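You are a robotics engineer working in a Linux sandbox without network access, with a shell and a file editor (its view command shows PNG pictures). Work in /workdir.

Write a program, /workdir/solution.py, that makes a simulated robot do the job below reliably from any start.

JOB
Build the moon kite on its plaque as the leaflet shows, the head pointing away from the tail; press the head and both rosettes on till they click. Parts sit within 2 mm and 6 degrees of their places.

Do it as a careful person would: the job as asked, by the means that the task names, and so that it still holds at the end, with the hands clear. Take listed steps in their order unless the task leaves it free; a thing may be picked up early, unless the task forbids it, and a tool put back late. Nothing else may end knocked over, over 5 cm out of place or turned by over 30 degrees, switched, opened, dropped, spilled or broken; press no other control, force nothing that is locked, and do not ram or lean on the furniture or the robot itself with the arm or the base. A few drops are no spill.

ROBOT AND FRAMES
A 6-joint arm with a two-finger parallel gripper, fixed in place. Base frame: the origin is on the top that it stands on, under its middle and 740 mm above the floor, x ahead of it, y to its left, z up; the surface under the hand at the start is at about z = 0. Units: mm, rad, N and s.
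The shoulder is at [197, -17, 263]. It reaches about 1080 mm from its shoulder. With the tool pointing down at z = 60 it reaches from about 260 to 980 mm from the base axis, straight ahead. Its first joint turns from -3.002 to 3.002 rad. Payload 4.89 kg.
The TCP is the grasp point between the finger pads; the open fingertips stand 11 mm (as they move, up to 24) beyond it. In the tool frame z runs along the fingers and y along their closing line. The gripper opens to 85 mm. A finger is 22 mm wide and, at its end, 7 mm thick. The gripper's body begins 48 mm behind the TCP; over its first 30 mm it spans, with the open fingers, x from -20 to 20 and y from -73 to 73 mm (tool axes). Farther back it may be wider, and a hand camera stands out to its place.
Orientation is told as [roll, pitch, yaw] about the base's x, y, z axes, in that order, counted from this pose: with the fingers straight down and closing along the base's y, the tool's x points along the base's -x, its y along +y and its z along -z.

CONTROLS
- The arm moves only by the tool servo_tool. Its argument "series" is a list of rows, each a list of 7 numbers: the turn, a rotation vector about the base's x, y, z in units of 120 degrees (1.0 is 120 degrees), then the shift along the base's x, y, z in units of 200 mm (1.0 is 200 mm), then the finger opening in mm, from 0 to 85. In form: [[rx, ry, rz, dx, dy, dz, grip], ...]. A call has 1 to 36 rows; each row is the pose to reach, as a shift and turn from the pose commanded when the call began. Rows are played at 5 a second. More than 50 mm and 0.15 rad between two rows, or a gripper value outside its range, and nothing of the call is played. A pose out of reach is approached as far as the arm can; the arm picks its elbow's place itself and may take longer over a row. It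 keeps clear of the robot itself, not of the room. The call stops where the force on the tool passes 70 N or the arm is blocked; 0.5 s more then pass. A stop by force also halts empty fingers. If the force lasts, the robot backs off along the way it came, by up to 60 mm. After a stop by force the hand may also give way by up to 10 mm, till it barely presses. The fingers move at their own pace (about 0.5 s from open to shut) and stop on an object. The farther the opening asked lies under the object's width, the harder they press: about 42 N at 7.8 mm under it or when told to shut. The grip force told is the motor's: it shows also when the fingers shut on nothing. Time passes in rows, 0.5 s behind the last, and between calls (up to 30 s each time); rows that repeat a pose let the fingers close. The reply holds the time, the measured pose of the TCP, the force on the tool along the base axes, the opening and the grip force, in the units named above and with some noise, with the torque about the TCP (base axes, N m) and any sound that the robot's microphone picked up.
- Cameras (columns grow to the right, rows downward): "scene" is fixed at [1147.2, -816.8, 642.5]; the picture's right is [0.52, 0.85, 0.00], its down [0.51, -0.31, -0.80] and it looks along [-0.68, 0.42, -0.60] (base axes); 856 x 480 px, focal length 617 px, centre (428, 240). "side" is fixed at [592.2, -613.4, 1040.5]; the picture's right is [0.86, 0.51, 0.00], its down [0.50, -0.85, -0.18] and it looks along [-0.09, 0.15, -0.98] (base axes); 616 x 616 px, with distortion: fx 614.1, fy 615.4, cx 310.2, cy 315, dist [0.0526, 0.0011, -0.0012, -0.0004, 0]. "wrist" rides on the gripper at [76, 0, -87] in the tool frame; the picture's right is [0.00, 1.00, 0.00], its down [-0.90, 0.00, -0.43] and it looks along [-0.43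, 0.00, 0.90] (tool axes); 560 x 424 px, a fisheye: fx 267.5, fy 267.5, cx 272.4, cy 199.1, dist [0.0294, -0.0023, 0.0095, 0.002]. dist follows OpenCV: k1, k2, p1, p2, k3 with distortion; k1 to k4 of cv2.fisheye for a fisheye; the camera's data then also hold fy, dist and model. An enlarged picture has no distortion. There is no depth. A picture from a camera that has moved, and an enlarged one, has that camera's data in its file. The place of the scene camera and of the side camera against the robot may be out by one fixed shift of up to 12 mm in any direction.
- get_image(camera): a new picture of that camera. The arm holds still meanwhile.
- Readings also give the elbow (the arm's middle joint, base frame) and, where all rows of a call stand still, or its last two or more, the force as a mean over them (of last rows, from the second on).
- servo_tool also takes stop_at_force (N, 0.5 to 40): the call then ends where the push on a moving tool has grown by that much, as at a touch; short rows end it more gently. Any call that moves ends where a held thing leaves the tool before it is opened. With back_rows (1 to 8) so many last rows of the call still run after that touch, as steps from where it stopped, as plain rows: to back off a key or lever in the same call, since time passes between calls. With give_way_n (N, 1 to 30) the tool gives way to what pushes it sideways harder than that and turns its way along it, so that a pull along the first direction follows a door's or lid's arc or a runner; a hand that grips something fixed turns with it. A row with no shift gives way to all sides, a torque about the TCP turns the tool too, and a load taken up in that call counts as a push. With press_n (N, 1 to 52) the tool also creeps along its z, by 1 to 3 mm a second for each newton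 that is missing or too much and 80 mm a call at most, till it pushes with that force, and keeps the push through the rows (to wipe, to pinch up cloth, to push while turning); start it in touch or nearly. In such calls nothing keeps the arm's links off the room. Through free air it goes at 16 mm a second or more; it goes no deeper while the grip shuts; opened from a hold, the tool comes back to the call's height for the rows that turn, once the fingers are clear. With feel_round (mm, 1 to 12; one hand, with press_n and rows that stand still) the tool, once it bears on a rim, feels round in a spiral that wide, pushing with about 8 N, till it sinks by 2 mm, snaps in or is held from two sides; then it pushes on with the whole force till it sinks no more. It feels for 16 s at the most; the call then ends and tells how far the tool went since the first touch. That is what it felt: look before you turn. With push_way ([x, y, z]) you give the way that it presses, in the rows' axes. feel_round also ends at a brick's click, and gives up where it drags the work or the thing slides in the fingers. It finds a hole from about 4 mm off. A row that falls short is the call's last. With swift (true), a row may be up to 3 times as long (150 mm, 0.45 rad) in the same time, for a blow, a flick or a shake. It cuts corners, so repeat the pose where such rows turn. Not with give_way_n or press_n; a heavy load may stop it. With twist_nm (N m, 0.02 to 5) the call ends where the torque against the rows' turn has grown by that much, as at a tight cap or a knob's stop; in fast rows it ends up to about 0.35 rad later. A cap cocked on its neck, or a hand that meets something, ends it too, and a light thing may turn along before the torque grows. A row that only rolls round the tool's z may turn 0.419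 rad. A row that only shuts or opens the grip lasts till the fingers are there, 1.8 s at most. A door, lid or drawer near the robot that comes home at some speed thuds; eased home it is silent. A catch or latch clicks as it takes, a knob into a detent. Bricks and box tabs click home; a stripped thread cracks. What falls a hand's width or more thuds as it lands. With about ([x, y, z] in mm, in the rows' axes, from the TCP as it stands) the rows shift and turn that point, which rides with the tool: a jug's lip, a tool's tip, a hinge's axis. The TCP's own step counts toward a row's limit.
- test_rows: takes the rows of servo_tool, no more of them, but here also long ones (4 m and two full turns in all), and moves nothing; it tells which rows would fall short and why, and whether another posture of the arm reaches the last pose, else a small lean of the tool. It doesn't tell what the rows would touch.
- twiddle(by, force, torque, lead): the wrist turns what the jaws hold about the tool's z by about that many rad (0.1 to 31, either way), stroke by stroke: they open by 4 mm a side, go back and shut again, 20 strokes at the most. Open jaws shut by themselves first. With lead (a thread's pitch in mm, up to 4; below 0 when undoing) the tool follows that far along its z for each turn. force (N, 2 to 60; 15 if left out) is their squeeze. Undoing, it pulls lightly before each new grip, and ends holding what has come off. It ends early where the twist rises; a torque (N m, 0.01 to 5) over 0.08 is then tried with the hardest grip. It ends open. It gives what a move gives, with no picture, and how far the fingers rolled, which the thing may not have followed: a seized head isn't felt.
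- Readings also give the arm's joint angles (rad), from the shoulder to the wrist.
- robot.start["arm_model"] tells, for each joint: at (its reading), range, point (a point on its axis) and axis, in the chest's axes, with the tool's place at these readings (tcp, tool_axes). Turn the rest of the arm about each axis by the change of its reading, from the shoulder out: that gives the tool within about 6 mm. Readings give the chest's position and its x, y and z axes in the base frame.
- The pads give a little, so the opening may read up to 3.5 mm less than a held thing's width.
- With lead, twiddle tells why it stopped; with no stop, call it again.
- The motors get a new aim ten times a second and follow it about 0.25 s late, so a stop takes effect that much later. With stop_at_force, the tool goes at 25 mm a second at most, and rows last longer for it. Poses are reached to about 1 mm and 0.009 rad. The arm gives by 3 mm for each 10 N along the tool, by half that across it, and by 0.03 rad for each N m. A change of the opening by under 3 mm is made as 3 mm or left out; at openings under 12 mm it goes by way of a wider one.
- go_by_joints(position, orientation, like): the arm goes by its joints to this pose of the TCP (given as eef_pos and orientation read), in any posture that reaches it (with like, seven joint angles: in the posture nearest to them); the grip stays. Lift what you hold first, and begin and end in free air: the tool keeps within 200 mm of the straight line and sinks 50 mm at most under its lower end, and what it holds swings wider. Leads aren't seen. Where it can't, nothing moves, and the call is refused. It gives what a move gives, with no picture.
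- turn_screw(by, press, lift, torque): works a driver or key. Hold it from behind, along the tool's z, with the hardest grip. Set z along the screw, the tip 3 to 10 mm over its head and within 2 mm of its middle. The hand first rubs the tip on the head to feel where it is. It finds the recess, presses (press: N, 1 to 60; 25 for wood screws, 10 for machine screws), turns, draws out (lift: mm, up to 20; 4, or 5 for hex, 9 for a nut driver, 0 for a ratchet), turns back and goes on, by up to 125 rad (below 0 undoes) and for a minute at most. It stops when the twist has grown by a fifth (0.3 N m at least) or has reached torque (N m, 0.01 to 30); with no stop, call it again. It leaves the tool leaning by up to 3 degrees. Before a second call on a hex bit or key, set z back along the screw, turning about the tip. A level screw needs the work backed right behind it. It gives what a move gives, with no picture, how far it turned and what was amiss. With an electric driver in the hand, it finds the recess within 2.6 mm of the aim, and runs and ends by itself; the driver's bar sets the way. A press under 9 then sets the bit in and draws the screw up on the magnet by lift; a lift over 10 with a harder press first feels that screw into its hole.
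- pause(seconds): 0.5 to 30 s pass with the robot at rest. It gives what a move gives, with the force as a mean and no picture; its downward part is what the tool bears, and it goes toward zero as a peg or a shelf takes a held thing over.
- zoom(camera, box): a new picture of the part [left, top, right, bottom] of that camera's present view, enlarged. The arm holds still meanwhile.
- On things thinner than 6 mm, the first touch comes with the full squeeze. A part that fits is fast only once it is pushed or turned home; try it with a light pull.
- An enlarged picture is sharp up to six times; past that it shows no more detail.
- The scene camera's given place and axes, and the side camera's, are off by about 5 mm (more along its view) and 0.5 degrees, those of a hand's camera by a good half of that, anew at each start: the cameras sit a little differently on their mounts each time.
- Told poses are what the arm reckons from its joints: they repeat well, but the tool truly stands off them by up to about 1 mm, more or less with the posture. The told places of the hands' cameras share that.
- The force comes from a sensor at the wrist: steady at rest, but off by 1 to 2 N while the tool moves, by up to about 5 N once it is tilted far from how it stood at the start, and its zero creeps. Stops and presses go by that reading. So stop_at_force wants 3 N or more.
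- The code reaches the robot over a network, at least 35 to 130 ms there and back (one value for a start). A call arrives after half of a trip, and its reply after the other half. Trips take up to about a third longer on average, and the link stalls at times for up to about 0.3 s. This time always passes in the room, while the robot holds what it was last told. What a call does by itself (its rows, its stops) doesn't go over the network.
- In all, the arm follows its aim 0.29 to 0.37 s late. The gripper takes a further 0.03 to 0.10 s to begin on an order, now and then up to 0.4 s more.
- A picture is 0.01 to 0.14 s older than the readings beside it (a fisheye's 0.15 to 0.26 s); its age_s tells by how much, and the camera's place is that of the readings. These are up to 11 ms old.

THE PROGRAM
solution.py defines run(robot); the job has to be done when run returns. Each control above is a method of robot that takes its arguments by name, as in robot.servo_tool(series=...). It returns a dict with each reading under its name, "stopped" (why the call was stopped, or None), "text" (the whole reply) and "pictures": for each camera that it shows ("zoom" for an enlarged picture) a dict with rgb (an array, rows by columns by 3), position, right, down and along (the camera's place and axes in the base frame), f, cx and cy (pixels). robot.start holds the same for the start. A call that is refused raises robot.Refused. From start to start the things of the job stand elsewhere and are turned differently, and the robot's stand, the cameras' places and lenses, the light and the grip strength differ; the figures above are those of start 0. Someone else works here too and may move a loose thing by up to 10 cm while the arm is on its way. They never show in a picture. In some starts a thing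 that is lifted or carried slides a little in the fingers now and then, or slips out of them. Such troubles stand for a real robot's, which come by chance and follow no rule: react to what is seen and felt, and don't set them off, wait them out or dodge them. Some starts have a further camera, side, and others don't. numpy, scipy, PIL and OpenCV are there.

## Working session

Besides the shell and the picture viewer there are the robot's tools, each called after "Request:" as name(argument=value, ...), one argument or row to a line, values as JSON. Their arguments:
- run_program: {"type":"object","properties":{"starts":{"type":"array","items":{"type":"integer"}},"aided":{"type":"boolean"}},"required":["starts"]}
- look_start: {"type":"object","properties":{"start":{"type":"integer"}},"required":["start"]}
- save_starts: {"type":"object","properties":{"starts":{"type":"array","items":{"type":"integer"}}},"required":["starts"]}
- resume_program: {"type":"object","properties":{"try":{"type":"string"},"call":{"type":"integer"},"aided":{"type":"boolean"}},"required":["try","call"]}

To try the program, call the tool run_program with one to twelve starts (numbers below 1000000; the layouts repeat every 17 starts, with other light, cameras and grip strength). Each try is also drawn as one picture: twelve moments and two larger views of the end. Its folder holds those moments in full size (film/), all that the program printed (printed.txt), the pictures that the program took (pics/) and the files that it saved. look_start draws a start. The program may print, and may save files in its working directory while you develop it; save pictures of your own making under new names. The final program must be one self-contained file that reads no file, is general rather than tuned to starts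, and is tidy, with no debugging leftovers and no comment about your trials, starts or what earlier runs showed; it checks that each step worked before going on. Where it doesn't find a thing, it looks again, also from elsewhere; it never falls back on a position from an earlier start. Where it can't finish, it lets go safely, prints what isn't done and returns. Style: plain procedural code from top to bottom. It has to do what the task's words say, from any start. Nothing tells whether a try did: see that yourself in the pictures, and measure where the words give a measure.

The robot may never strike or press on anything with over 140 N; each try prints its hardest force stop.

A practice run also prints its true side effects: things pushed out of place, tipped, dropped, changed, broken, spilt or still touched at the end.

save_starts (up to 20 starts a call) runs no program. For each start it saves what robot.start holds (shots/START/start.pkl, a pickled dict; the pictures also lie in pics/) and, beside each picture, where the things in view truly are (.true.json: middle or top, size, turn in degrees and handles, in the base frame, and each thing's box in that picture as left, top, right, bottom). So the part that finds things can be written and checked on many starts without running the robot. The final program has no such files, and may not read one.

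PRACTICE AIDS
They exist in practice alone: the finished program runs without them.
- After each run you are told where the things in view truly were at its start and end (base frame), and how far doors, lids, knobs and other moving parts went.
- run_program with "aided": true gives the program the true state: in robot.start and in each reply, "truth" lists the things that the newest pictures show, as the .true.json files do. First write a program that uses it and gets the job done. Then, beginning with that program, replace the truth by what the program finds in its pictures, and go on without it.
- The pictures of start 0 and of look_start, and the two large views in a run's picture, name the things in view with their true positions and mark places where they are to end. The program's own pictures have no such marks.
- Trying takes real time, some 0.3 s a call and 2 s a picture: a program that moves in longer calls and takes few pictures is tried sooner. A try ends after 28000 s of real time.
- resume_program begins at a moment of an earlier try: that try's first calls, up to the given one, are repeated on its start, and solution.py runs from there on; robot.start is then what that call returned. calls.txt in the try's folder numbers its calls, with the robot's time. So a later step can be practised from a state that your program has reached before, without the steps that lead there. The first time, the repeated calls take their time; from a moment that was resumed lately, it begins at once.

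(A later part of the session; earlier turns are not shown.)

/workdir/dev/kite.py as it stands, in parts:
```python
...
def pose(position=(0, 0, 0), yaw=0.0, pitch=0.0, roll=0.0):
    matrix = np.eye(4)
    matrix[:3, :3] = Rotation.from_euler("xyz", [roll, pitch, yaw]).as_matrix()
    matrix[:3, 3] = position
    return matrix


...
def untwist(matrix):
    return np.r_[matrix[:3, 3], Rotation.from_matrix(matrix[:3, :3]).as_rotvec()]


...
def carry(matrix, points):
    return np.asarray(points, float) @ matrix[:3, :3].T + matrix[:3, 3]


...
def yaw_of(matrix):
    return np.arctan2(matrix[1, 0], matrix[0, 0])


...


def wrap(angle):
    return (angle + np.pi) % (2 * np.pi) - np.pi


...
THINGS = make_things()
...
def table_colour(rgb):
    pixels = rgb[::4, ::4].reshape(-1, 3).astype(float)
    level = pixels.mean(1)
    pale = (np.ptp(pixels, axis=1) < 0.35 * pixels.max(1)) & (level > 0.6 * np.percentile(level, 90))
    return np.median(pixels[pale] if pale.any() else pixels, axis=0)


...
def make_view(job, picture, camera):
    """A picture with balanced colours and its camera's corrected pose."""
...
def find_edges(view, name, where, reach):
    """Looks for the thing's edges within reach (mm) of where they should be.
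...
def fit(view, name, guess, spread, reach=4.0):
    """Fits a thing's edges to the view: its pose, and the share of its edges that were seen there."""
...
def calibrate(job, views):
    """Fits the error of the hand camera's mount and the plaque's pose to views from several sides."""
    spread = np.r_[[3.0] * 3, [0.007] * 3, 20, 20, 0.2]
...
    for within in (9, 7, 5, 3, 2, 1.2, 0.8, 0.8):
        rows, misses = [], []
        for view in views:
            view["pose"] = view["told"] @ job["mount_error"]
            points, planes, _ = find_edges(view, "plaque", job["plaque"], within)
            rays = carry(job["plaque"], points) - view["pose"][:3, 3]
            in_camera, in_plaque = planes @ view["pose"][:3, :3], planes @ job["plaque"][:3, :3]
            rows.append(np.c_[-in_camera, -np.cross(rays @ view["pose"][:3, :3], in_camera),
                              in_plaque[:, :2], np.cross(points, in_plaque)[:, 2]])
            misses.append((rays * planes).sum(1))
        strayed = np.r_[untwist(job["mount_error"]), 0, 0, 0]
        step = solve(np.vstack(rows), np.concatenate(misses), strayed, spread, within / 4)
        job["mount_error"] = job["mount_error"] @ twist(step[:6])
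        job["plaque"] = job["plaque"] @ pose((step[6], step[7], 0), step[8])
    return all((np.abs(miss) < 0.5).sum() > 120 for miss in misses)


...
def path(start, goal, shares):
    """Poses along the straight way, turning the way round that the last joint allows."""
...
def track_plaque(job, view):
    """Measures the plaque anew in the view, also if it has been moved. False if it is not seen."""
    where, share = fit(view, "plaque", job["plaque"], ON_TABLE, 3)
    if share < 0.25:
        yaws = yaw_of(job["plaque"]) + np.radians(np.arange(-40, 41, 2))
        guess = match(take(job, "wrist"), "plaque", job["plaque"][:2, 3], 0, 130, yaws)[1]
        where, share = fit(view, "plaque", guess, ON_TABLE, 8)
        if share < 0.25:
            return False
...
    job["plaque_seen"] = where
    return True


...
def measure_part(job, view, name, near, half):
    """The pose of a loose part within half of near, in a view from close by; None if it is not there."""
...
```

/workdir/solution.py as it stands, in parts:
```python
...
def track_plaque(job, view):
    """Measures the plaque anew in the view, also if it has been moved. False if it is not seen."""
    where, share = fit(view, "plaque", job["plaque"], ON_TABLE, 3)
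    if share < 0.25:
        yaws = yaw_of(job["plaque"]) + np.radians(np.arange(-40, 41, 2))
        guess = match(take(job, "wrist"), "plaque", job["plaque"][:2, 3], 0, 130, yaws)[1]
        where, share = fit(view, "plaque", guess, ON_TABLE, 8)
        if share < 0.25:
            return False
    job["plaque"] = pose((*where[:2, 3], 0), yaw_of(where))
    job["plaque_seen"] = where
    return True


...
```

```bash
        _log('<',n,sh(r),'cpu %.1f'%(_tm.process_time()-t)); return r
    globals()[n]=g
for _n in ('find_leaflet','calibrate','sightings','plan_grip','pick_up','line_up','put_on','inspect','survey','measure_part','press_home','rescue','check_kite','turn_over','set_down'):
    if _n in globals(): _trace(_n)
class _Rob:
    def __init__(s,r): s._r=r; s.start=r.start; s.Refused=r.Refused
    def __getattr__(s,n):
        f=getattr(s._r,n)
        def g(**k):
            r=f(**k); _N[1]+=1
            if 'eef_pos' in r:
                extra=[l for l in r['text'].split('\n') if not l.startswith(('time_s','eef_pos','orientation','ft_force','torque','grip_','joint','elbow','chest'))]
                _log('  c%d'%_N[1],n,len(k.get('series',[])),{a:b for a,b in k.items() if a!='series'} or '','t%.0f'%r['time_s'],r['eef_pos'],r['orientation'],'F',r['ft_force'],'g',r['grip_width'],r['grip_force'],' | '.join(e[:150] for e in extra))
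            else: _log('  c%d'%_N[1],n,k)
            return r
        return g
_run=run
_cal=calibrate
def calibrate(job,views):
    r=_cal(job,views); _log('mount error',untwist(job['mount_error'])*[1,1,1,57.3,57.3,57.3],'plaque',_p6(job['plaque'])); return r
def run(robot):
    _run(_Rob(robot))
EOF
cat > dev/mk.sh <<'EOF'
#!/bin/bash
cd /workdir; cat dev/kite.py > solution.py
for f in "$@"; do cat dev/$f.py >> solution.py; done
python3 -m py_compile solution.py && rm -rf __pycache__
EOF
chmod +x dev/mk.sh; dev/mk.sh debug
cat > dev/t1.py <<'EOF'
import sys,pickle,time,json; sys.path.insert(0,'dev')
from kite import *
np.set_printoptions(suppress=True,precision=2,linewidth=200)
def p3(m): return '(%.1f %.1f %.1f | %.1f)'%(*m[:3,3],np.degrees(yaw_of(m)))
for s in (3,8,9,11,12):
    o,T,st=pickle.load(open(f'runs/005_start{s}/out.pkl','rb'))
    job=dict(white={},mount_error=np.eye(4),done=[],leaflet=None)
    V=[make_view(job,x[2],'scene' if x[0]=='scene' else 'wrist') for x in o]
    t=time.time(); hits=spot(V[1],'plaque',0,FIRST_AXIS,1000); print(s,[(round(a,2),p3(b)) for a,b in hits],round(time.time()-t,1))
    g=max(hits,key=lambda h:h[0])[1]; sc,g=match(V[3],'plaque',g[:2,3],0,130); job['plaque'],sh=fit(V[3],'plaque',g,ON_TABLE,6)
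    ok=calibrate(job,V[3:6]); print('  ',round(sc,2),round(sh,2),ok,p3(job['plaque']),untwist(job['mount_error'])*[1,1,1,57,57,57],[(t['centre'],t['yaw']) for t in T if t['name']=='kite plaque'])
    V=[make_view(job,x[2],'scene' if x[0]=='scene' else 'wrist') for x in o]
    t=time.time(); L=find_leaflet(V[:1],job['plaque']); print('   leaflet',L is not None and p3(pose(L[:3,3],yaw_of(L))@pose((0,96,0))),[(t['centre'],t['yaw']) for t in T if t['name']=='leaflet'],round(time.time()-t,1))
    for t,v in zip([t for t in T if t['name'] not in('kite plaque','leaflet')],V[6:]):
        n={'crescent tail':'tail','kite wing':'wing','humming bow':'bow','waist piece':'waist','kite head':'head'}.get(t['name'],t['name'])
        t0=time.time(); w=measure_part(job,v,n,pose([*t['centre'][:2],t['foot_top_z'][1]]),40)
        if w is not None:
            ol=THINGS[n]['outline']; c=carry(w,[*(ol.min(0)+ol.max(0))/2,0]); sh=fit(v,n,w,ANY_WAY)[1]
        print('   ',n,w is not None and (c-[*t['centre'][:2],0],round(float(np.degrees(yaw_of(w))-t['yaw']),1),round(float(np.degrees(np.arccos(w[2,2]))),1),round(float(sh),2)),round(time.time()-t0,1))
EOF
python3 dev/t1.py
```

```text
3 [(0.68, '(566.0 -319.0 0.0 | 180.0)'), (0.29, '(-874.5 479.5 0.0 | 148.0)')] 0.5
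   0.81 0.72 True (558.8 -323.0 0.4 | 179.7) [ 2.24 -0.35 -0.25 -0.12 -0.14  0.71] [([560.0, -323.0, 26.0], -179.0)]
   leaflet (663.7 -70.0 0.0 | 0.3) [([463.0, -73.0, 133.0], 1.0), ([464.0, -74.0, 133.0], 1.0)] 0.3
    tail (array([-1.19,  1.12, 25.68]), -0.4, 0.4, 0.74) 0.1
    wing (array([-0.76,  0.46, 24.48]), -0.8, 2.3, 0.88) 0.1
    bow (array([-2.18, -0.65, 27.95]), -0.9, 1.7, 0.86) 0.1
    waist (array([-0.8 , -0.94, 24.12]), -91.0, 0.3, 0.9) 0.1
    rosette (array([ 1.55, -2.2 ,  7.98]), 88.0, 1.6, 0.88) 0.0
    rosette (array([2.92, 2.83, 8.68]), 67.0, 1.3, 0.78) 0.0
    head (array([-0.58, -2.3 , 13.33]), -1.3, 0.4, 0.93) 0.1
8 [(0.72, '(536.0 -286.5 0.0 | 4.0)'), (0.32, '(713.5 584.5 0.0 | 0.0)')] 0.5
   0.77 0.76 True (549.2 -278.8 -2.5 | 2.5) [-1.95 -0.1  -0.61 -0.22 -0.17  0.43] [([548.0, -279.0, 26.0], 3.0)]
   leaflet (482.6 3.5 0.0 | -3.2) [([482.0, 4.0, 133.0], -2.0)] 0.3
    tail (array([ 0.59,  0.61, 22.79]), -0.1, 0.4, 0.73) 0.1
    wing (array([ 0.71,  0.16, 21.59]), -0.1, 1.0, 0.89) 0.1
    bow (array([ 0.08,  0.03, 24.16]), -0.2, 1.1, 0.9) 0.1
    waist (array([ 0.44, -0.09, 21.22]), -90.2, 0.1, 0.88) 0.1
    rosette (array([ 3.17, -0.27,  5.97]), -98.0, 1.9, 0.99) 0.0
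    rosette (array([ 2.41, -0.04,  5.52]), -92.0, 1.9, 0.97) 0.0
    head (array([ 0.26,  0.43, 11.17]), 0.4, 0.4, 0.95) 0.1
9 [(0.7, '(531.5 -253.5 0.0 | -4.0)'), (0.15, '(982.5 355.5 0.0 | -32.0)')] 0.5
   0.81 0.72 True (530.4 -249.1 -3.6 | -3.2) [ 1.78 -4.03 -2.42 -0.03 -0.07 -0.06] [([530.0, -249.0, 26.0], -3.0)]
   leaflet (529.7 49.6 0.0 | -2.2) [([530.0, 51.0, 133.0], -2.0)] 0.3
    tail (array([-0.7 ,  1.04, 21.23]), -0.1, 0.2, 0.75) 0.1
    wing (array([-0.01, -0.03, 20.27]), -0.2, 0.9, 0.88) 0.1
    bow (array([-0.82, -0.14, 23.22]), -0.2, 1.1, 0.88) 0.1
    waist (array([ 0.04, -0.21, 20.32]), -90.2, 0.1, 0.93) 0.1
    rosette (array([2.64, 0.11, 4.39]), 134.0, 2.0, 0.99) 0.0
    rosette (array([1.78, 0.19, 4.93]), -117.0, 1.8, 0.99) 0.0
    head (array([ 0.29, -0.09,  9.79]), 0.2, 0.6, 0.94) 0.1
11 [(0.7, '(528.5 -332.0 0.0 | -4.0)'), (0.24, '(-492.0 737.5 0.0 | 148.0)'), (0.22, '(-437.0 893.5 0.0 | 52.0)')] 0.7
   0.79 0.82 True (549.8 -331.4 1.3 | -1.5) [ 1.65  1.46  0.48  0.17 -0.03  0.03] [([549.0, -331.0, 26.0], -2.0)]
   leaflet (474.3 -38.4 0.0 | 6.9) [([476.0, -42.0, 133.0], 7.0), ([480.0, -45.0, 133.0], 8.0)] 0.3
    tail (array([ 0.01,  0.58, 26.25]), -0.1, 0.2, 0.76) 0.1
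    wing (array([ 0.03, -0.13, 25.18]), 0.5, 0.7, 0.89) 0.2
    bow (array([-0.07,  0.03, 28.28]), 0.1, 1.4, 0.89) 0.1
    waist (array([ 0.86,  0.08, 25.27]), -89.8, 0.1, 0.91) 0.1
    rosette (array([ 2.5 , -0.7 ,  9.63]), 8.0, 1.8, 0.98) 0.0
    rosette (array([ 2.67, -0.13,  9.59]), 176.0, 2.0, 0.99) 0.0
    head (array([-0.14,  0.08, 16.16]), -0.4, 0.7, 0.94) 0.4
12 [(0.68, '(473.5 -314.5 0.0 | -84.0)')] 0.3
   0.8 0.68 True (496.1 -322.7 5.3 | -84.4) [-1.94 -0.07  1.15 -0.15 -0.27 -0.05] [([496.0, -322.0, 26.0], -84.0)]
   leaflet (501.5 -26.7 0.0 | -5.0) [([502.0, -32.0, 133.0], -4.0)] 0.3
    tail (array([-0.01,  0.6 , 30.  ]), -0.2, 0.1, 0.83) 0.1
    wing (array([ 0.45, -0.15, 29.18]), -0.1, 0.8, 0.89) 0.2
    bow (array([ 0.33, -0.23, 30.82]), -0.1, 0.8, 0.89) 0.1
    waist (array([ 0.26, -0.31, 28.99]), -90.2, 0.1, 0.92) 0.1
    rosette (array([ 3.  , -0.93, 14.05]), -178.0, 1.8, 1.0) 0.0
    rosette (array([ 3.82, -1.46, 13.7 ]), -160.0, 1.5, 0.99) 0.0
    head (array([-0.27, -0.53, 18.81]), -0.4, 0.7, 0.95) 0.1
```

```bash
cd /workdir && ls dev && wc -l dev/kite.py
python3 - <<'EOF'
s=open('dev/kite.py').read()
s=s.replace('''    spread = np.r_[[3.0] * 3, [0.007] * 3, 20, 20, 0.2]
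''','''    spread = np.r_[[3.0] * 3, [0.007] * 3, 20, 20, 0.2]
    job["plaque"] = levelled(job["plaque"], 0)
''')
s=s.replace('''def wrap(angle):''','''def levelled(matrix, z):
    return pose((*matrix[:2, 3], z), yaw_of(matrix))


def wrap(angle):''')
s=s.replace('job["plaque"] = pose((*where[:2, 3], 0), yaw_of(where))','job["plaque"] = levelled(where, 0)')
open('dev/kite.py','w').write(s)
EOF
python3 dev/t1.py | grep -v leaflet
cat > dev/t2.py <<'EOF'
# residual of each edge line when the part is held at its known height and level
import sys,pickle; sys.path.insert(0,'dev')
from kite import *
np.set_printoptions(suppress=True,precision=2,linewidth=200)
o=pickle.load(open('runs/004_start0/out.pkl','rb'))
job=dict(white={'wrist':table_colour(pickle.load(open('shots/0/start.pkl','rb'))['pictures']['wrist']['rgb'])},mount_error=np.eye(4),done=[],leaflet=None,plaque=pose((543,-360,0),.105))
V=[make_view(job,x[2],'wrist') for x in o]; calibrate(job,V[:16]); print(untwist(job['mount_error'])*[1,1,1,57,57,57])
V=[make_view(job,x[2],'wrist') for x in o]
for i,(n,c) in enumerate((('tail',(272,-329,24)),('wing',(280,-422,24)),('bow',(790,-427,24)),('waist',(790,-367,24)),('head',(815,-268,14)),('rosette',(648,-530,14)))):
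    for v in V[16+3*i:19+3*i]:
        w=measure_part(job,v,n,pose(c),30); z=w[2,3]
        w=fit(v,n,levelled(w,c[2]),np.array([9,9,1e-4,1e-6,1e-6,.2]),4)[0]
        res=[]; E=THINGS[n]['edges']
        for l in E:
            THINGS[n]['edges']=[l]; P,pl,_=find_edges(v,n,w,.8)
            idx=[np.argmin(np.linalg.norm(l['points']-p,axis=1)) for p in P]
            r=-((carry(w,P)-v['pose'][:3,3])*pl).sum(1)/((l['normals'][idx]@w[:3,:3].T)*pl).sum(1)
            res.append('%.2f(%d/%d)'%(np.median(r) if len(r) else 9,len(r),len(l['points'])))
        THINGS[n]['edges']=E; print(n,'z %.1f'%z,w[:2,3],*res)
EOF
python3 dev/t2.py
```

```text
base.py
c1.py
debug.py
kite.py
m1.py
m2.py
m3.py
m4.py
m5.py
m6.py
mk.sh
outlines.pkl
t1.py
x_plaque.npy
960 dev/kite.py
3 [(0.68, '(566.0 -319.0 0.0 | 180.0)'), (0.29, '(-874.5 479.5 0.0 | 148.0)')] 0.6
   0.81 0.72 True (558.8 -323.1 0.0 | -179.7) [ 0.82 -0.53  0.16 -0.11  0.26  0.24] [([560.0, -323.0, 26.0], -179.0)]
    tail (array([-1.17,  1.04, 25.23]), 0.2, 0.4, 0.74) 0.1
    wing (array([-0.73,  0.39, 24.03]), -0.2, 2.1, 0.88) 0.2
    bow (array([-2.12, -0.69, 27.52]), -0.3, 1.7, 0.86) 0.1
    waist (array([-0.8 , -0.99, 23.81]), -90.4, 0.3, 0.91) 0.1
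    rosette (array([ 1.87, -1.81,  7.49]), 88.0, 1.6, 0.9) 0.0
    rosette (array([1.62, 2.8 , 8.57]), 67.0, 1.2, 0.78) 0.0
    head (array([-0.05, -1.18, 12.76]), -0.7, 0.3, 0.93) 0.1
8 [(0.72, '(536.0 -286.5 0.0 | 4.0)'), (0.32, '(713.5 584.5 0.0 | 0.0)')] 0.5
   0.77 0.76 True (549.2 -278.8 0.0 | 2.6) [-2.11  1.   -2.91 -0.22 -0.13  0.37] [([548.0, -279.0, 26.0], 3.0)]
    tail (array([ 0.59,  0.59, 25.33]), -0.1, 0.4, 0.73) 0.1
    wing (array([ 0.71,  0.15, 24.13]), -0.1, 0.9, 0.89) 0.1
    bow (array([ 0.15,  0.03, 26.54]), -0.1, 1.0, 0.89) 0.1
    waist (array([ 0.44, -0.11, 23.75]), -90.1, 0.1, 0.88) 0.1
    rosette (array([ 3.22, -0.24,  8.46]), -98.0, 1.9, 0.99) 0.0
    rosette (array([ 2.44, -0.05,  8.01]), -92.0, 2.0, 0.97) 0.0
    head (array([ 0.26,  0.43, 13.66]), 0.5, 0.3, 0.95) 0.1
9 [(0.7, '(531.5 -253.5 0.0 | -4.0)'), (0.15, '(982.5 355.5 0.0 | -32.0)')] 0.5
   0.81 0.72 True (530.4 -249.1 0.0 | -3.2) [ 1.74 -2.46 -5.67 -0.03 -0.06 -0.07] [([530.0, -249.0, 26.0], -3.0)]
    tail (array([-0.7 ,  1.03, 24.82]), -0.1, 0.2, 0.75) 0.2
    wing (array([-0.02, -0.04, 23.87]), -0.1, 0.8, 0.88) 0.2
    bow (array([-0.74, -0.13, 26.6 ]), -0.1, 1.0, 0.88) 0.1
    waist (array([ 0.03, -0.21, 23.92]), -90.2, 0.1, 0.93) 0.2
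    rosette (array([2.66, 0.1 , 7.93]), 134.0, 2.0, 0.99) 0.0
    rosette (array([1.82, 0.18, 8.45]), -117.0, 1.9, 0.99) 0.0
    head (array([ 0.32, -0.09, 13.29]), 0.2, 0.5, 0.94) 0.1
11 [(0.7, '(528.5 -332.0 0.0 | -4.0)'), (0.24, '(-492.0 737.5 0.0 | 148.0)'), (0.22, '(-437.0 893.5 0.0 | 52.0)')] 0.8
   0.79 0.82 True (549.8 -331.3 0.0 | -1.8) [ 2.38  0.93  1.68  0.18 -0.24  0.29] [([549.0, -331.0, 26.0], -2.0)]
    tail (array([ 0.03,  0.61, 24.95]), -0.4, 0.3, 0.76) 0.1
    wing (array([ 0.05, -0.1 , 23.87]), 0.2, 0.8, 0.89) 0.2
    bow (array([-0.16, -0.09, 27.02]), -0.2, 1.4, 0.89) 0.1
    waist (array([ 0.88,  0.1 , 23.97]), -90.1, 0.1, 0.91) 0.2
    rosette (array([ 2.5 , -0.69,  8.35]), 8.0, 1.8, 0.98) 0.0
    rosette (array([ 2.63, -0.16,  8.32]), 176.0, 2.0, 0.98) 0.0
    head (array([-0.48, -0.53, 14.97]), -0.7, 0.7, 0.94) 0.4
12 [(0.68, '(473.5 -314.5 0.0 | -84.0)')] 0.3
   0.8 0.68 True (496.1 -322.7 0.0 | -84.2) [-2.29 -2.33  5.92 -0.15 -0.17 -0.16] [([496.0, -322.0, 26.0], -84.0)]
    tail (array([-0.01,  0.59, 24.75]), -0.0, 0.1, 0.83) 0.2
    wing (array([ 0.45, -0.17, 23.92]), 0.0, 0.8, 0.89) 0.2
    bow (array([ 0.25, -0.26, 25.82]), 0.0, 0.9, 0.88) 0.1
    waist (array([ 0.27, -0.33, 23.73]), -90.0, 0.2, 0.92) 0.2
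    rosette (array([ 2.98, -0.83,  8.86]), -178.0, 1.8, 0.99) 0.0
    rosette (array([ 3.86, -1.27,  8.52]), -160.0, 1.5, 0.99) 0.0
    head (array([-0.27, -0.49, 13.64]), -0.3, 0.9, 0.95) 0.1
[ 1.02  0.62 -1.58 -0.15  0.16  0.29]
tail z 25.0 [ 273.32 -329.25] 0.40(225/238) -0.00(193/248) 0.10(21/21) 0.02(21/21) 0.01(21/21)
tail z 25.1 [ 273.57 -329.23] 0.41(228/238) 0.05(144/248) 0.10(21/21) -0.03(21/21) -0.02(21/21)
tail z 24.6 [ 273.64 -329.49] 0.34(229/238) -0.03(207/248) 0.09(21/21) -0.07(21/21) -0.05(21/21)
wing z 24.0 [ 280.22 -421.41] 0.07(200/214) -0.07(205/225) 0.07(21/21) 0.03(18/21) 0.00(18/21)
wing z 24.3 [ 280.57 -421.3 ] 0.10(199/214) -0.02(112/225) 0.08(21/21) -0.02(18/21) -0.02(18/21)
wing z 23.9 [ 280.69 -421.58] 0.05(201/214) -0.08(209/225) 0.10(21/21) 0.01(18/21) -0.00(19/21)
bow z 27.1 [ 790.37 -427.05] 0.19(214/227) 0.04(21/21) -0.06(21/21) -0.03(21/21)
bow z 24.1 [ 790.54 -427.14] 0.18(227/227) 0.03(21/21) -0.06(21/21) -0.05(21/21)
bow z 27.0 [ 790.62 -427.11] 0.18(212/227) 0.05(21/21) -0.04(21/21) -0.05(21/21)
waist z 24.3 [ 790.72 -366.29] 0.08(145/169) 0.01(158/178) -0.07(21/21) -0.06(21/21)
waist z 24.0 [ 790.61 -366.13] 0.03(145/169) -0.02(101/178) -0.06(21/21) -0.05(21/21)
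waist z 24.0 [ 790.92 -366.27] 0.03(146/169) -0.03(168/178) -0.05(21/21) -0.06(21/21)
head z 13.7 [ 815.86 -267.97] 0.02(115/124) -0.04(89/142)
head z 13.9 [ 816.01 -267.83] 0.03(117/124) -0.04(89/142)
head z 13.9 [ 816.4  -268.07] 0.00(116/124) -0.09(68/142)
rosette z 10.2 [ 648.13 -528.6 ] -0.46(54/94) -0.14(28/94) -0.13(53/53)
rosette z 10.1 [ 648.27 -528.36] -0.29(54/94) -0.30(8/94) -0.16(53/53)
rosette z 10.1 [ 648.34 -528.77] -0.50(54/94) -0.08(29/94) -0.14(53/53)
```

```bash
cd /workdir && ls && ls dev runs && sed -n 1,330p dev/kite.py
```

```text
dev
pics
runs
shots
solution.py
start0
v
dev:
base.py
c1.py
debug.py
kite.py
m1.py
m2.py
m3.py
m4.py
m5.py
m6.py
mk.sh
outlines.pkl
t1.py
t2.py
x_plaque.npy

runs:
002_start1
003_start0
004_start0
005_start11
005_start12
005_start3
005_start4
005_start5
005_start7
005_start8
005_start9
"""Builds the moon kite on its plaque in the leaflet's order.

Things are found by their paint, then measured by fitting their known edges to
enlarged pictures of the hand camera. Each part is lined up over its pegs from
pictures that show both, let down under a force stop, and checked afterwards.

Lengths are in mm, angles in rad, poses are 4 x 4 matrices in the base frame.
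The hand's frame lies at the TCP, with z up the fingers and y along their closing line.
A part's frame lies on its top face, over the tall peg that it goes on (the waist
piece's midway between its holes). The plaque's lies on the table, y toward the head.
"""
import cv2
import numpy as np
from scipy.ndimage import gaussian_filter1d, map_coordinates
from scipy.spatial.transform import Rotation

# ---------------------------------------------------------------- constants

# Hue from, to (degrees); saturation from, to; brightness from, to (the table's is 1).
PAINTS = {
    "red": (342, 370, 0.52, 1.0, 0.3, 9.0),
    "blue": (205, 250, 0.35, 1.0, 0.25, 9.0),
    "green": (110, 170, 0.3, 1.0, 0.2, 9.0),
    "yellow": (37, 62, 0.48, 1.0, 0.5, 9.0),
    "orange": (10, 32, 0.6, 1.0, 0.55, 9.0),
    "pink": (305, 343, 0.26, 0.65, 0.35, 9.0),
    "cane": (25, 45, 0.26, 0.6, 0.55, 9.0),
    "walnut": (345, 387, 0.1, 0.65, 0.15, 0.75),
    "grey": (0, 360, 0.0, 0.14, 0.45, 9.0),
}

# The leaflet's steps: the part, and the place of its frame on the plaque.
STEPS = [
    ("tail", (0, -80, 36)),
    ("wing", (0, 18, 36)),
    ("waist", (0, -31, 42)),
    ("rosette", (0, -80, 56)),
    ("rosette", (0, 18, 56)),
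    ("bow", (0, 84, 36)),
    ("head", (0, 84, 50)),
]

BORDER = 2.25                 # width of the yellow border printed on the parts
CARRY_Z = 62.0                # underside of a carried part: clears the pegs and the rosettes
SURVEY_Z = 335.0              # the hand passes over the leaflet at this height
LEAFLET_LEAN = np.radians(62)
LEAFLET_SIZE = (420.0, 300.0)
LEAFLET_PICTURES = [(-150, 220), (-50, 220), (50, 220), (150, 220), (-150, 133), (-50, 133), (-102, 50), (101, 50)]

FIRST_AXIS = np.array([60.0, 0.0, 263.0])      # the first joint's axis, at shoulder height
UPPER_ARM, FOREARM, WRIST_OFFSET, WRIST_LINK, HAND_LENGTH = 425.0, 392.0, 134.0, 100.0, 242.0
UP = np.array([0.0, 0.0, 1.0])

# Spreads (mm, rad) that a fit may stray from its guess: x, y, z, then turns about them.
ON_TABLE = np.array([20, 20, 0.3, 0.002, 0.002, 0.2])
ANY_WAY = np.array([10, 10, 5, 0.1, 0.1, 0.2])


class Trouble(Exception):
    """The job cannot go on."""


# ---------------------------------------------------------------- poses

def pose(position=(0, 0, 0), yaw=0.0, pitch=0.0, roll=0.0):
    matrix = np.eye(4)
    matrix[:3, :3] = Rotation.from_euler("xyz", [roll, pitch, yaw]).as_matrix()
    matrix[:3, 3] = position
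    return matrix


def twist(six):
    """The pose for a shift and a rotation vector."""
    matrix = pose(six[:3])
    matrix[:3, :3] = Rotation.from_rotvec(six[3:]).as_matrix()
    return matrix


def untwist(matrix):
    return np.r_[matrix[:3, 3], Rotation.from_matrix(matrix[:3, :3]).as_rotvec()]


def between(first, second):
    """The second pose as seen from the first."""
    return np.linalg.solve(first, second)


def carry(matrix, points):
    return np.asarray(points, float) @ matrix[:3, :3].T + matrix[:3, 3]


def raised(matrix, by):
    return pose((0, 0, by)) @ matrix


def yaw_of(matrix):
    return np.arctan2(matrix[1, 0], matrix[0, 0])


def levelled(matrix, z):
    return pose((*matrix[:2, 3], z), yaw_of(matrix))


def wrap(angle):
    return (angle + np.pi) % (2 * np.pi) - np.pi


def unit(vectors):
    return vectors / (np.linalg.norm(vectors, axis=-1, keepdims=True) + 1e-12)


# ---------------------------------------------------------------- shapes of the things

def arc(x, y, radius, start, end):
    angles = np.radians(np.linspace(start, end, 48))
    return np.c_[x + radius * np.cos(angles), y + radius * np.sin(angles)]


def box(left, right, low, high):
    return np.array([(left, low), (right, low), (right, high), (left, high)], float)


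def lens(y1, radius1, y2, radius2):
    """The outline, anticlockwise, between two arcs centred on the y axis; a negative radius bulges down."""
    y = (radius1 ** 2 - radius2 ** 2 + y2 ** 2 - y1 ** 2) / (2 * (y2 - y1))
    x = np.linspace(-1, 1, 80) * np.sqrt(radius1 ** 2 - (y - y1) ** 2)
    lower = np.c_[x, y1 + np.sign(radius1) * np.sqrt(radius1 ** 2 - x ** 2)]
    upper = np.c_[x, y2 + np.sign(radius2) * np.sqrt(radius2 ** 2 - x ** 2)]
    return np.vstack([lower, upper[-2:0:-1]])


def edge(outline, z, inside, outside=None, spacing=2.0, side=0, bevel=0.0):
    """Points along an anticlockwise outline, with the paints on both sides (None: any other).

    A point with side -1 counts where the wall under it faces away from the camera,
    one with side 1 where it faces the camera."""
    closed = np.vstack([outline, outline[:1]])
    length = np.r_[0, np.cumsum(np.linalg.norm(np.diff(closed, axis=0), axis=1))]
    count = int(length[-1] / spacing)
    at = (np.arange(count) + 0.5) * length[-1] / count
    before, points, after = (np.c_[np.interp(at + d, length, closed[:, 0]), np.interp(at + d, length, closed[:, 1]),
                                   np.full(count, float(z))] for d in (-0.3, 0.0, 0.3))
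    return {"points": points, "normals": np.cross(unit(after - before), UP),
            "inside": inside, "outside": outside, "side": side, "bevel": bevel}


def holes(paint, centres):
    return [edge(arc(x, y, 3.37, 360, 7.5), 0, paint, spacing=1.0) for x, y in centres]


def bordered(paint, outline, field, centres, spacing=2.0):
    """Pattern and edges of a part that has a painted field inside a yellow border."""
    return {"outline": outline, "pattern": [(paint, 0, [field])],
            "edges": [edge(field, 0, paint, "yellow", spacing), edge(outline, 0, "yellow", None, spacing, side=-1)]
            + holes(paint, centres)}


def waist_outline(inset):
    end = arc(48.95, 0, 11 - inset, -79.7, 79.7)
    half = np.vstack([end, [(0, 20.05 - inset / 0.984)]])
    return np.vstack([half, -half])


def make_things():
    """Each thing's pattern (to find it), edges (to measure it) and grips (x, y, turn of the hand, width)."""
    bars = [box(-5, 5, -110, 110), box(-58, 58, -73, -63), box(-70, 70, 18, 28), box(-44, 44, 75, 85)]
    board = box(-119.85, 119.85, -124.85, 124.85)
    bow = np.vstack([arc(0, -142, 149.8, 60.6, 119.4), arc(-70, -18, 7.8, 122, 297),
                     arc(0, -142, 134.1, 119.4, 60.6), arc(70, -18, 7.8, -117, 58)])
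    head = np.vstack([arc(0, 0, 13.9, 156.4, 383.6), arc(0, 28.7, 2.6, 23.6, 156.4)])
    head_field = np.vstack([arc(0, 0, 11.7, 156.4, 383.6), [(0, 29.1)]])
    disc, dome = arc(0, 0, 12, 0, 352.5), arc(0, 0, 5.1, 0, 352.5)
    things = {
        "plaque": {"outline": board, "pattern": [("walnut", 20, [board]), ("cane", 30, bars)],
                   "edges": [edge(board, 20, "walnut", "grey", 4.0, side=-1, bevel=2.9)]
                   + [edge(bar - 0.08 * np.sign(bar - bar.mean(0)), 30, "cane", "walnut", side=-1, bevel=1.0)
                      for bar in bars]},
        "tail": bordered("blue", lens(67.7, -91.75, 135, -111.8), lens(68.2, -89.5, 134.7, -114.1),
                         [(0, 0), (-48, 12), (48, 12)]),
        "wing": bordered("red", lens(313.7, -335.8, -134, 167.95), lens(319.7, -339.4, -134.8, 166.4),
                         [(0, 0), (-60, 5), (60, 5)]),
        "waist": bordered("green", waist_outline(0), waist_outline(BORDER), [(-49, 0), (49, 0)], 1.5),
        "bow": {"outline": bow, "pattern": [("yellow", 0, [bow])],
                "edges": [edge(bow, 0, "yellow", spacing=1.5)] + holes("yellow", [(0, 0), (-34, -4.2), (34, -4.2)])},
        "head": bordered("orange", head, head_field, [], 0.8),
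        "rosette": {"outline": disc, "pattern": [("pink", 0, [disc]), ("yellow", 0, [dome])],
                    "edges": [edge(disc, 0, "pink", None, 0.8, side=-1, bevel=1.0),
                              edge(disc, -14, "pink", None, 0.8, side=1), edge(dome, 0, "yellow", "pink", 0.6)]},
    }
    flank, slant = np.radians(23.6), np.radians(10.3)
    grips = {
        "tail": [(0, -0.4, 0, 47.6)],
        "wing": [(0, 6, 0, 56)],
        "waist": [(0, 0, slant, 39.4), (0, 0, -slant, 39.4)],
        "bow": [(0, -0.2, 0, 16.3)],
        "head": [(0, 0, np.pi / 2 + turn, 28) for turn in (0, flank / 2, -flank / 2, flank, -flank)] + [(0, 8.7, 0, 45.2)],
        "rosette": [(0, 0, turn, 24) for turn in np.radians(np.arange(0, 180, 15))],
    }
    for name, some in grips.items():
        things[name]["grips"] = [(x, y, turn + half, width) for x, y, turn, width in some for half in (0, np.pi)]
        things[name]["height"] = 14.0 if name in ("head", "rosette") else 6.0
    return things


THINGS = make_things()


# ---------------------------------------------------------------- pictures

def table_colour(rgb):
    pixels = rgb[::4, ::4].reshape(-1, 3).astype(float)
    level = pixels.mean(1)
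    pale = (np.ptp(pixels, axis=1) < 0.35 * pixels.max(1)) & (level > 0.6 * np.percentile(level, 90))
    return np.median(pixels[pale] if pale.any() else pixels, axis=0)


def camera_pose(picture):
    matrix = pose(picture["position"])
    axes = np.c_[picture["right"], picture["down"], picture["along"]]
    matrix[:3, :3] = Rotation.from_matrix(axes).as_matrix()
    return matrix


def make_view(job, picture, camera):
    """A picture with balanced colours and its camera's corrected pose."""
    if camera not in job["white"]:
        job["white"][camera] = table_colour(picture["rgb"])
    view = dict(picture, told=camera_pose(picture))
    view["rgb"] = (picture["rgb"] / job["white"][camera]).astype(np.float32)
    view["pose"] = view["told"] @ job["mount_error"] if camera == "wrist" else view["told"]
    return view


def take(job, camera):
    return make_view(job, job["robot"].get_image(camera=camera)["pictures"][camera], camera)


def enlarge(job, points):
    """An enlarged picture of the hand camera that frames these points."""
    whole = dict(job["robot"].start["pictures"]["wrist"], pose=job["hand"] @ job["mount"] @ job["mount_error"])
    pixels = project(whole, points)
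    centre, limit = np.array([whole["cx"], whole["cy"]]), whole["f"] * np.array([0.66, 0.62])
    low = np.clip(pixels.min(0), centre - limit, centre + limit - 60)
    high = np.clip(pixels.max(0), low + 60, centre + limit)
    reply = job["robot"].zoom(camera="wrist", box=[int(value) for value in (*low, *high)])
    view = make_view(job, reply["pictures"]["zoom"], "wrist")
    view["hand"] = view["told"] @ np.linalg.inv(job["mount"])
    return view


def look_at(job, name, where, margin):
    outline = THINGS[name]["outline"]
    grown = outline + margin * unit(outline - outline.mean(0))
    return enlarge(job, carry(where, np.c_[grown, np.zeros(len(grown))]))


def project(view, points):
    """Pixel column and row of points; far outside the picture for those behind the camera."""
    local = (points - view["pose"][:3, 3]) @ view["pose"][:3, :3]
    xy = local[..., :2] / np.maximum(local[..., 2:], 1e-3)
    if view.get("dist") is not None:
        k, r = view["dist"], np.linalg.norm(xy, axis=-1, keepdims=True) + 1e-9
        if view.get("model") == "fisheye":
            t = np.arctan(r)
            xy = xy / r * t * (1 + k[0] * t ** 2 + k[1] * t ** 4 + k[2] * t ** 6 + k[3] * t ** 8)
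        else:
            r = np.minimum(r, 1.5)
            xy = xy * (1 + k[0] * r ** 2 + k[1] * r ** 4)
    return np.clip(xy * [view["f"], view.get("fy", view["f"])] + [view["cx"] - 0.5, view["cy"] - 0.5], -9999, 9999)


def colours_at(view, pixels):
    """Colours at a table of pixel places; black outside the picture."""
    return cv2.remap(view["rgb"], pixels.astype(np.float32), None, cv2.INTER_LINEAR)


def painted(colours, paint):
    hue, saturation, value = cv2.split(cv2.cvtColor(colours, cv2.COLOR_RGB2HSV))
    h0, h1, s0, s1, v0, v1 = PAINTS[paint]
    return ((hue - h0) % 360 <= h1 - h0) & (saturation >= s0) & (saturation <= s1) & (value >= v0) & (value <= v1)


def plan_grid(centre, half, z, step):
    """Points of a level square about centre; rows run along y, columns along x."""
    ticks = np.arange(-int(half / step), int(half / step) + 1) * step
    x, y = np.meshgrid(centre[0] + ticks, centre[1] + ticks)
    return np.stack([x, y, np.full_like(x, z)], -1)


def filled(polygons, size, step):
    """A mask, like plan_grid's about the origin, of polygons given in mm."""
    mask = np.zeros((size, size), np.uint8)
    for polygon in polygons:
        cv2.fillPoly(mask, [np.round((polygon / step + size // 2) * 16).astype(np.int32)], 1, shift=4)
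    return mask


# ---------------------------------------------------------------- finding things

def match(view, name, centre, z, half, yaws=None):
    """The best match of a thing's pattern within half of centre, lying level at z: score and pose."""
    thing = THINGS[name]
    radius = np.linalg.norm(thing["outline"], axis=1).max()
    step = float(np.clip(radius / 40, 0.7, 3.0))
    size = 2 * int(radius / step + 5) + 1
    grids = [plan_grid(centre, half + size // 2 * step, z + height, step) for _, height, _ in thing["pattern"]]
    masks = [painted(colours_at(view, project(view, grid)), paint).astype(np.float32)
             for grid, (paint, _, _) in zip(grids, thing["pattern"])]
    if yaws is None:
        yaws = [0.0] if name == "rosette" else np.radians(np.arange(0, 360, 4))
    best = (-1.0, None)
    for yaw in yaws:
        turn, score = pose(yaw=yaw)[:2, :2].T, 0
        for mask, (_, _, polygons) in zip(masks, thing["pattern"]):
            inner = filled([polygon @ turn for polygon in polygons], size, step)
            ring = cv2.dilate(inner, np.ones((9, 9), np.uint8)) - inner
            kernel = (inner / inner.sum() - 0.7 * ring / ring.sum()).astype(np.float32)
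            score = score + cv2.matchTemplate(mask, kernel, cv2.TM_CCORR) / len(masks)
        _, top, _, (column, row) = cv2.minMaxLoc(score)
        if top > best[0]:
            x, y, _ = grids[0][row + size // 2, column + size // 2]
            best = (top, pose((x, y, z), yaw))
    return best


def spot(view, name, z, centre, half):
    """All matches of a thing in the view, within half of centre: scores and poses."""
    paint, height, polygons = THINGS[name]["pattern"][0]
    area, step = cv2.contourArea(polygons[0].astype(np.float32)), 2.5
    grid = plan_grid(centre, half, z + height, step)
```

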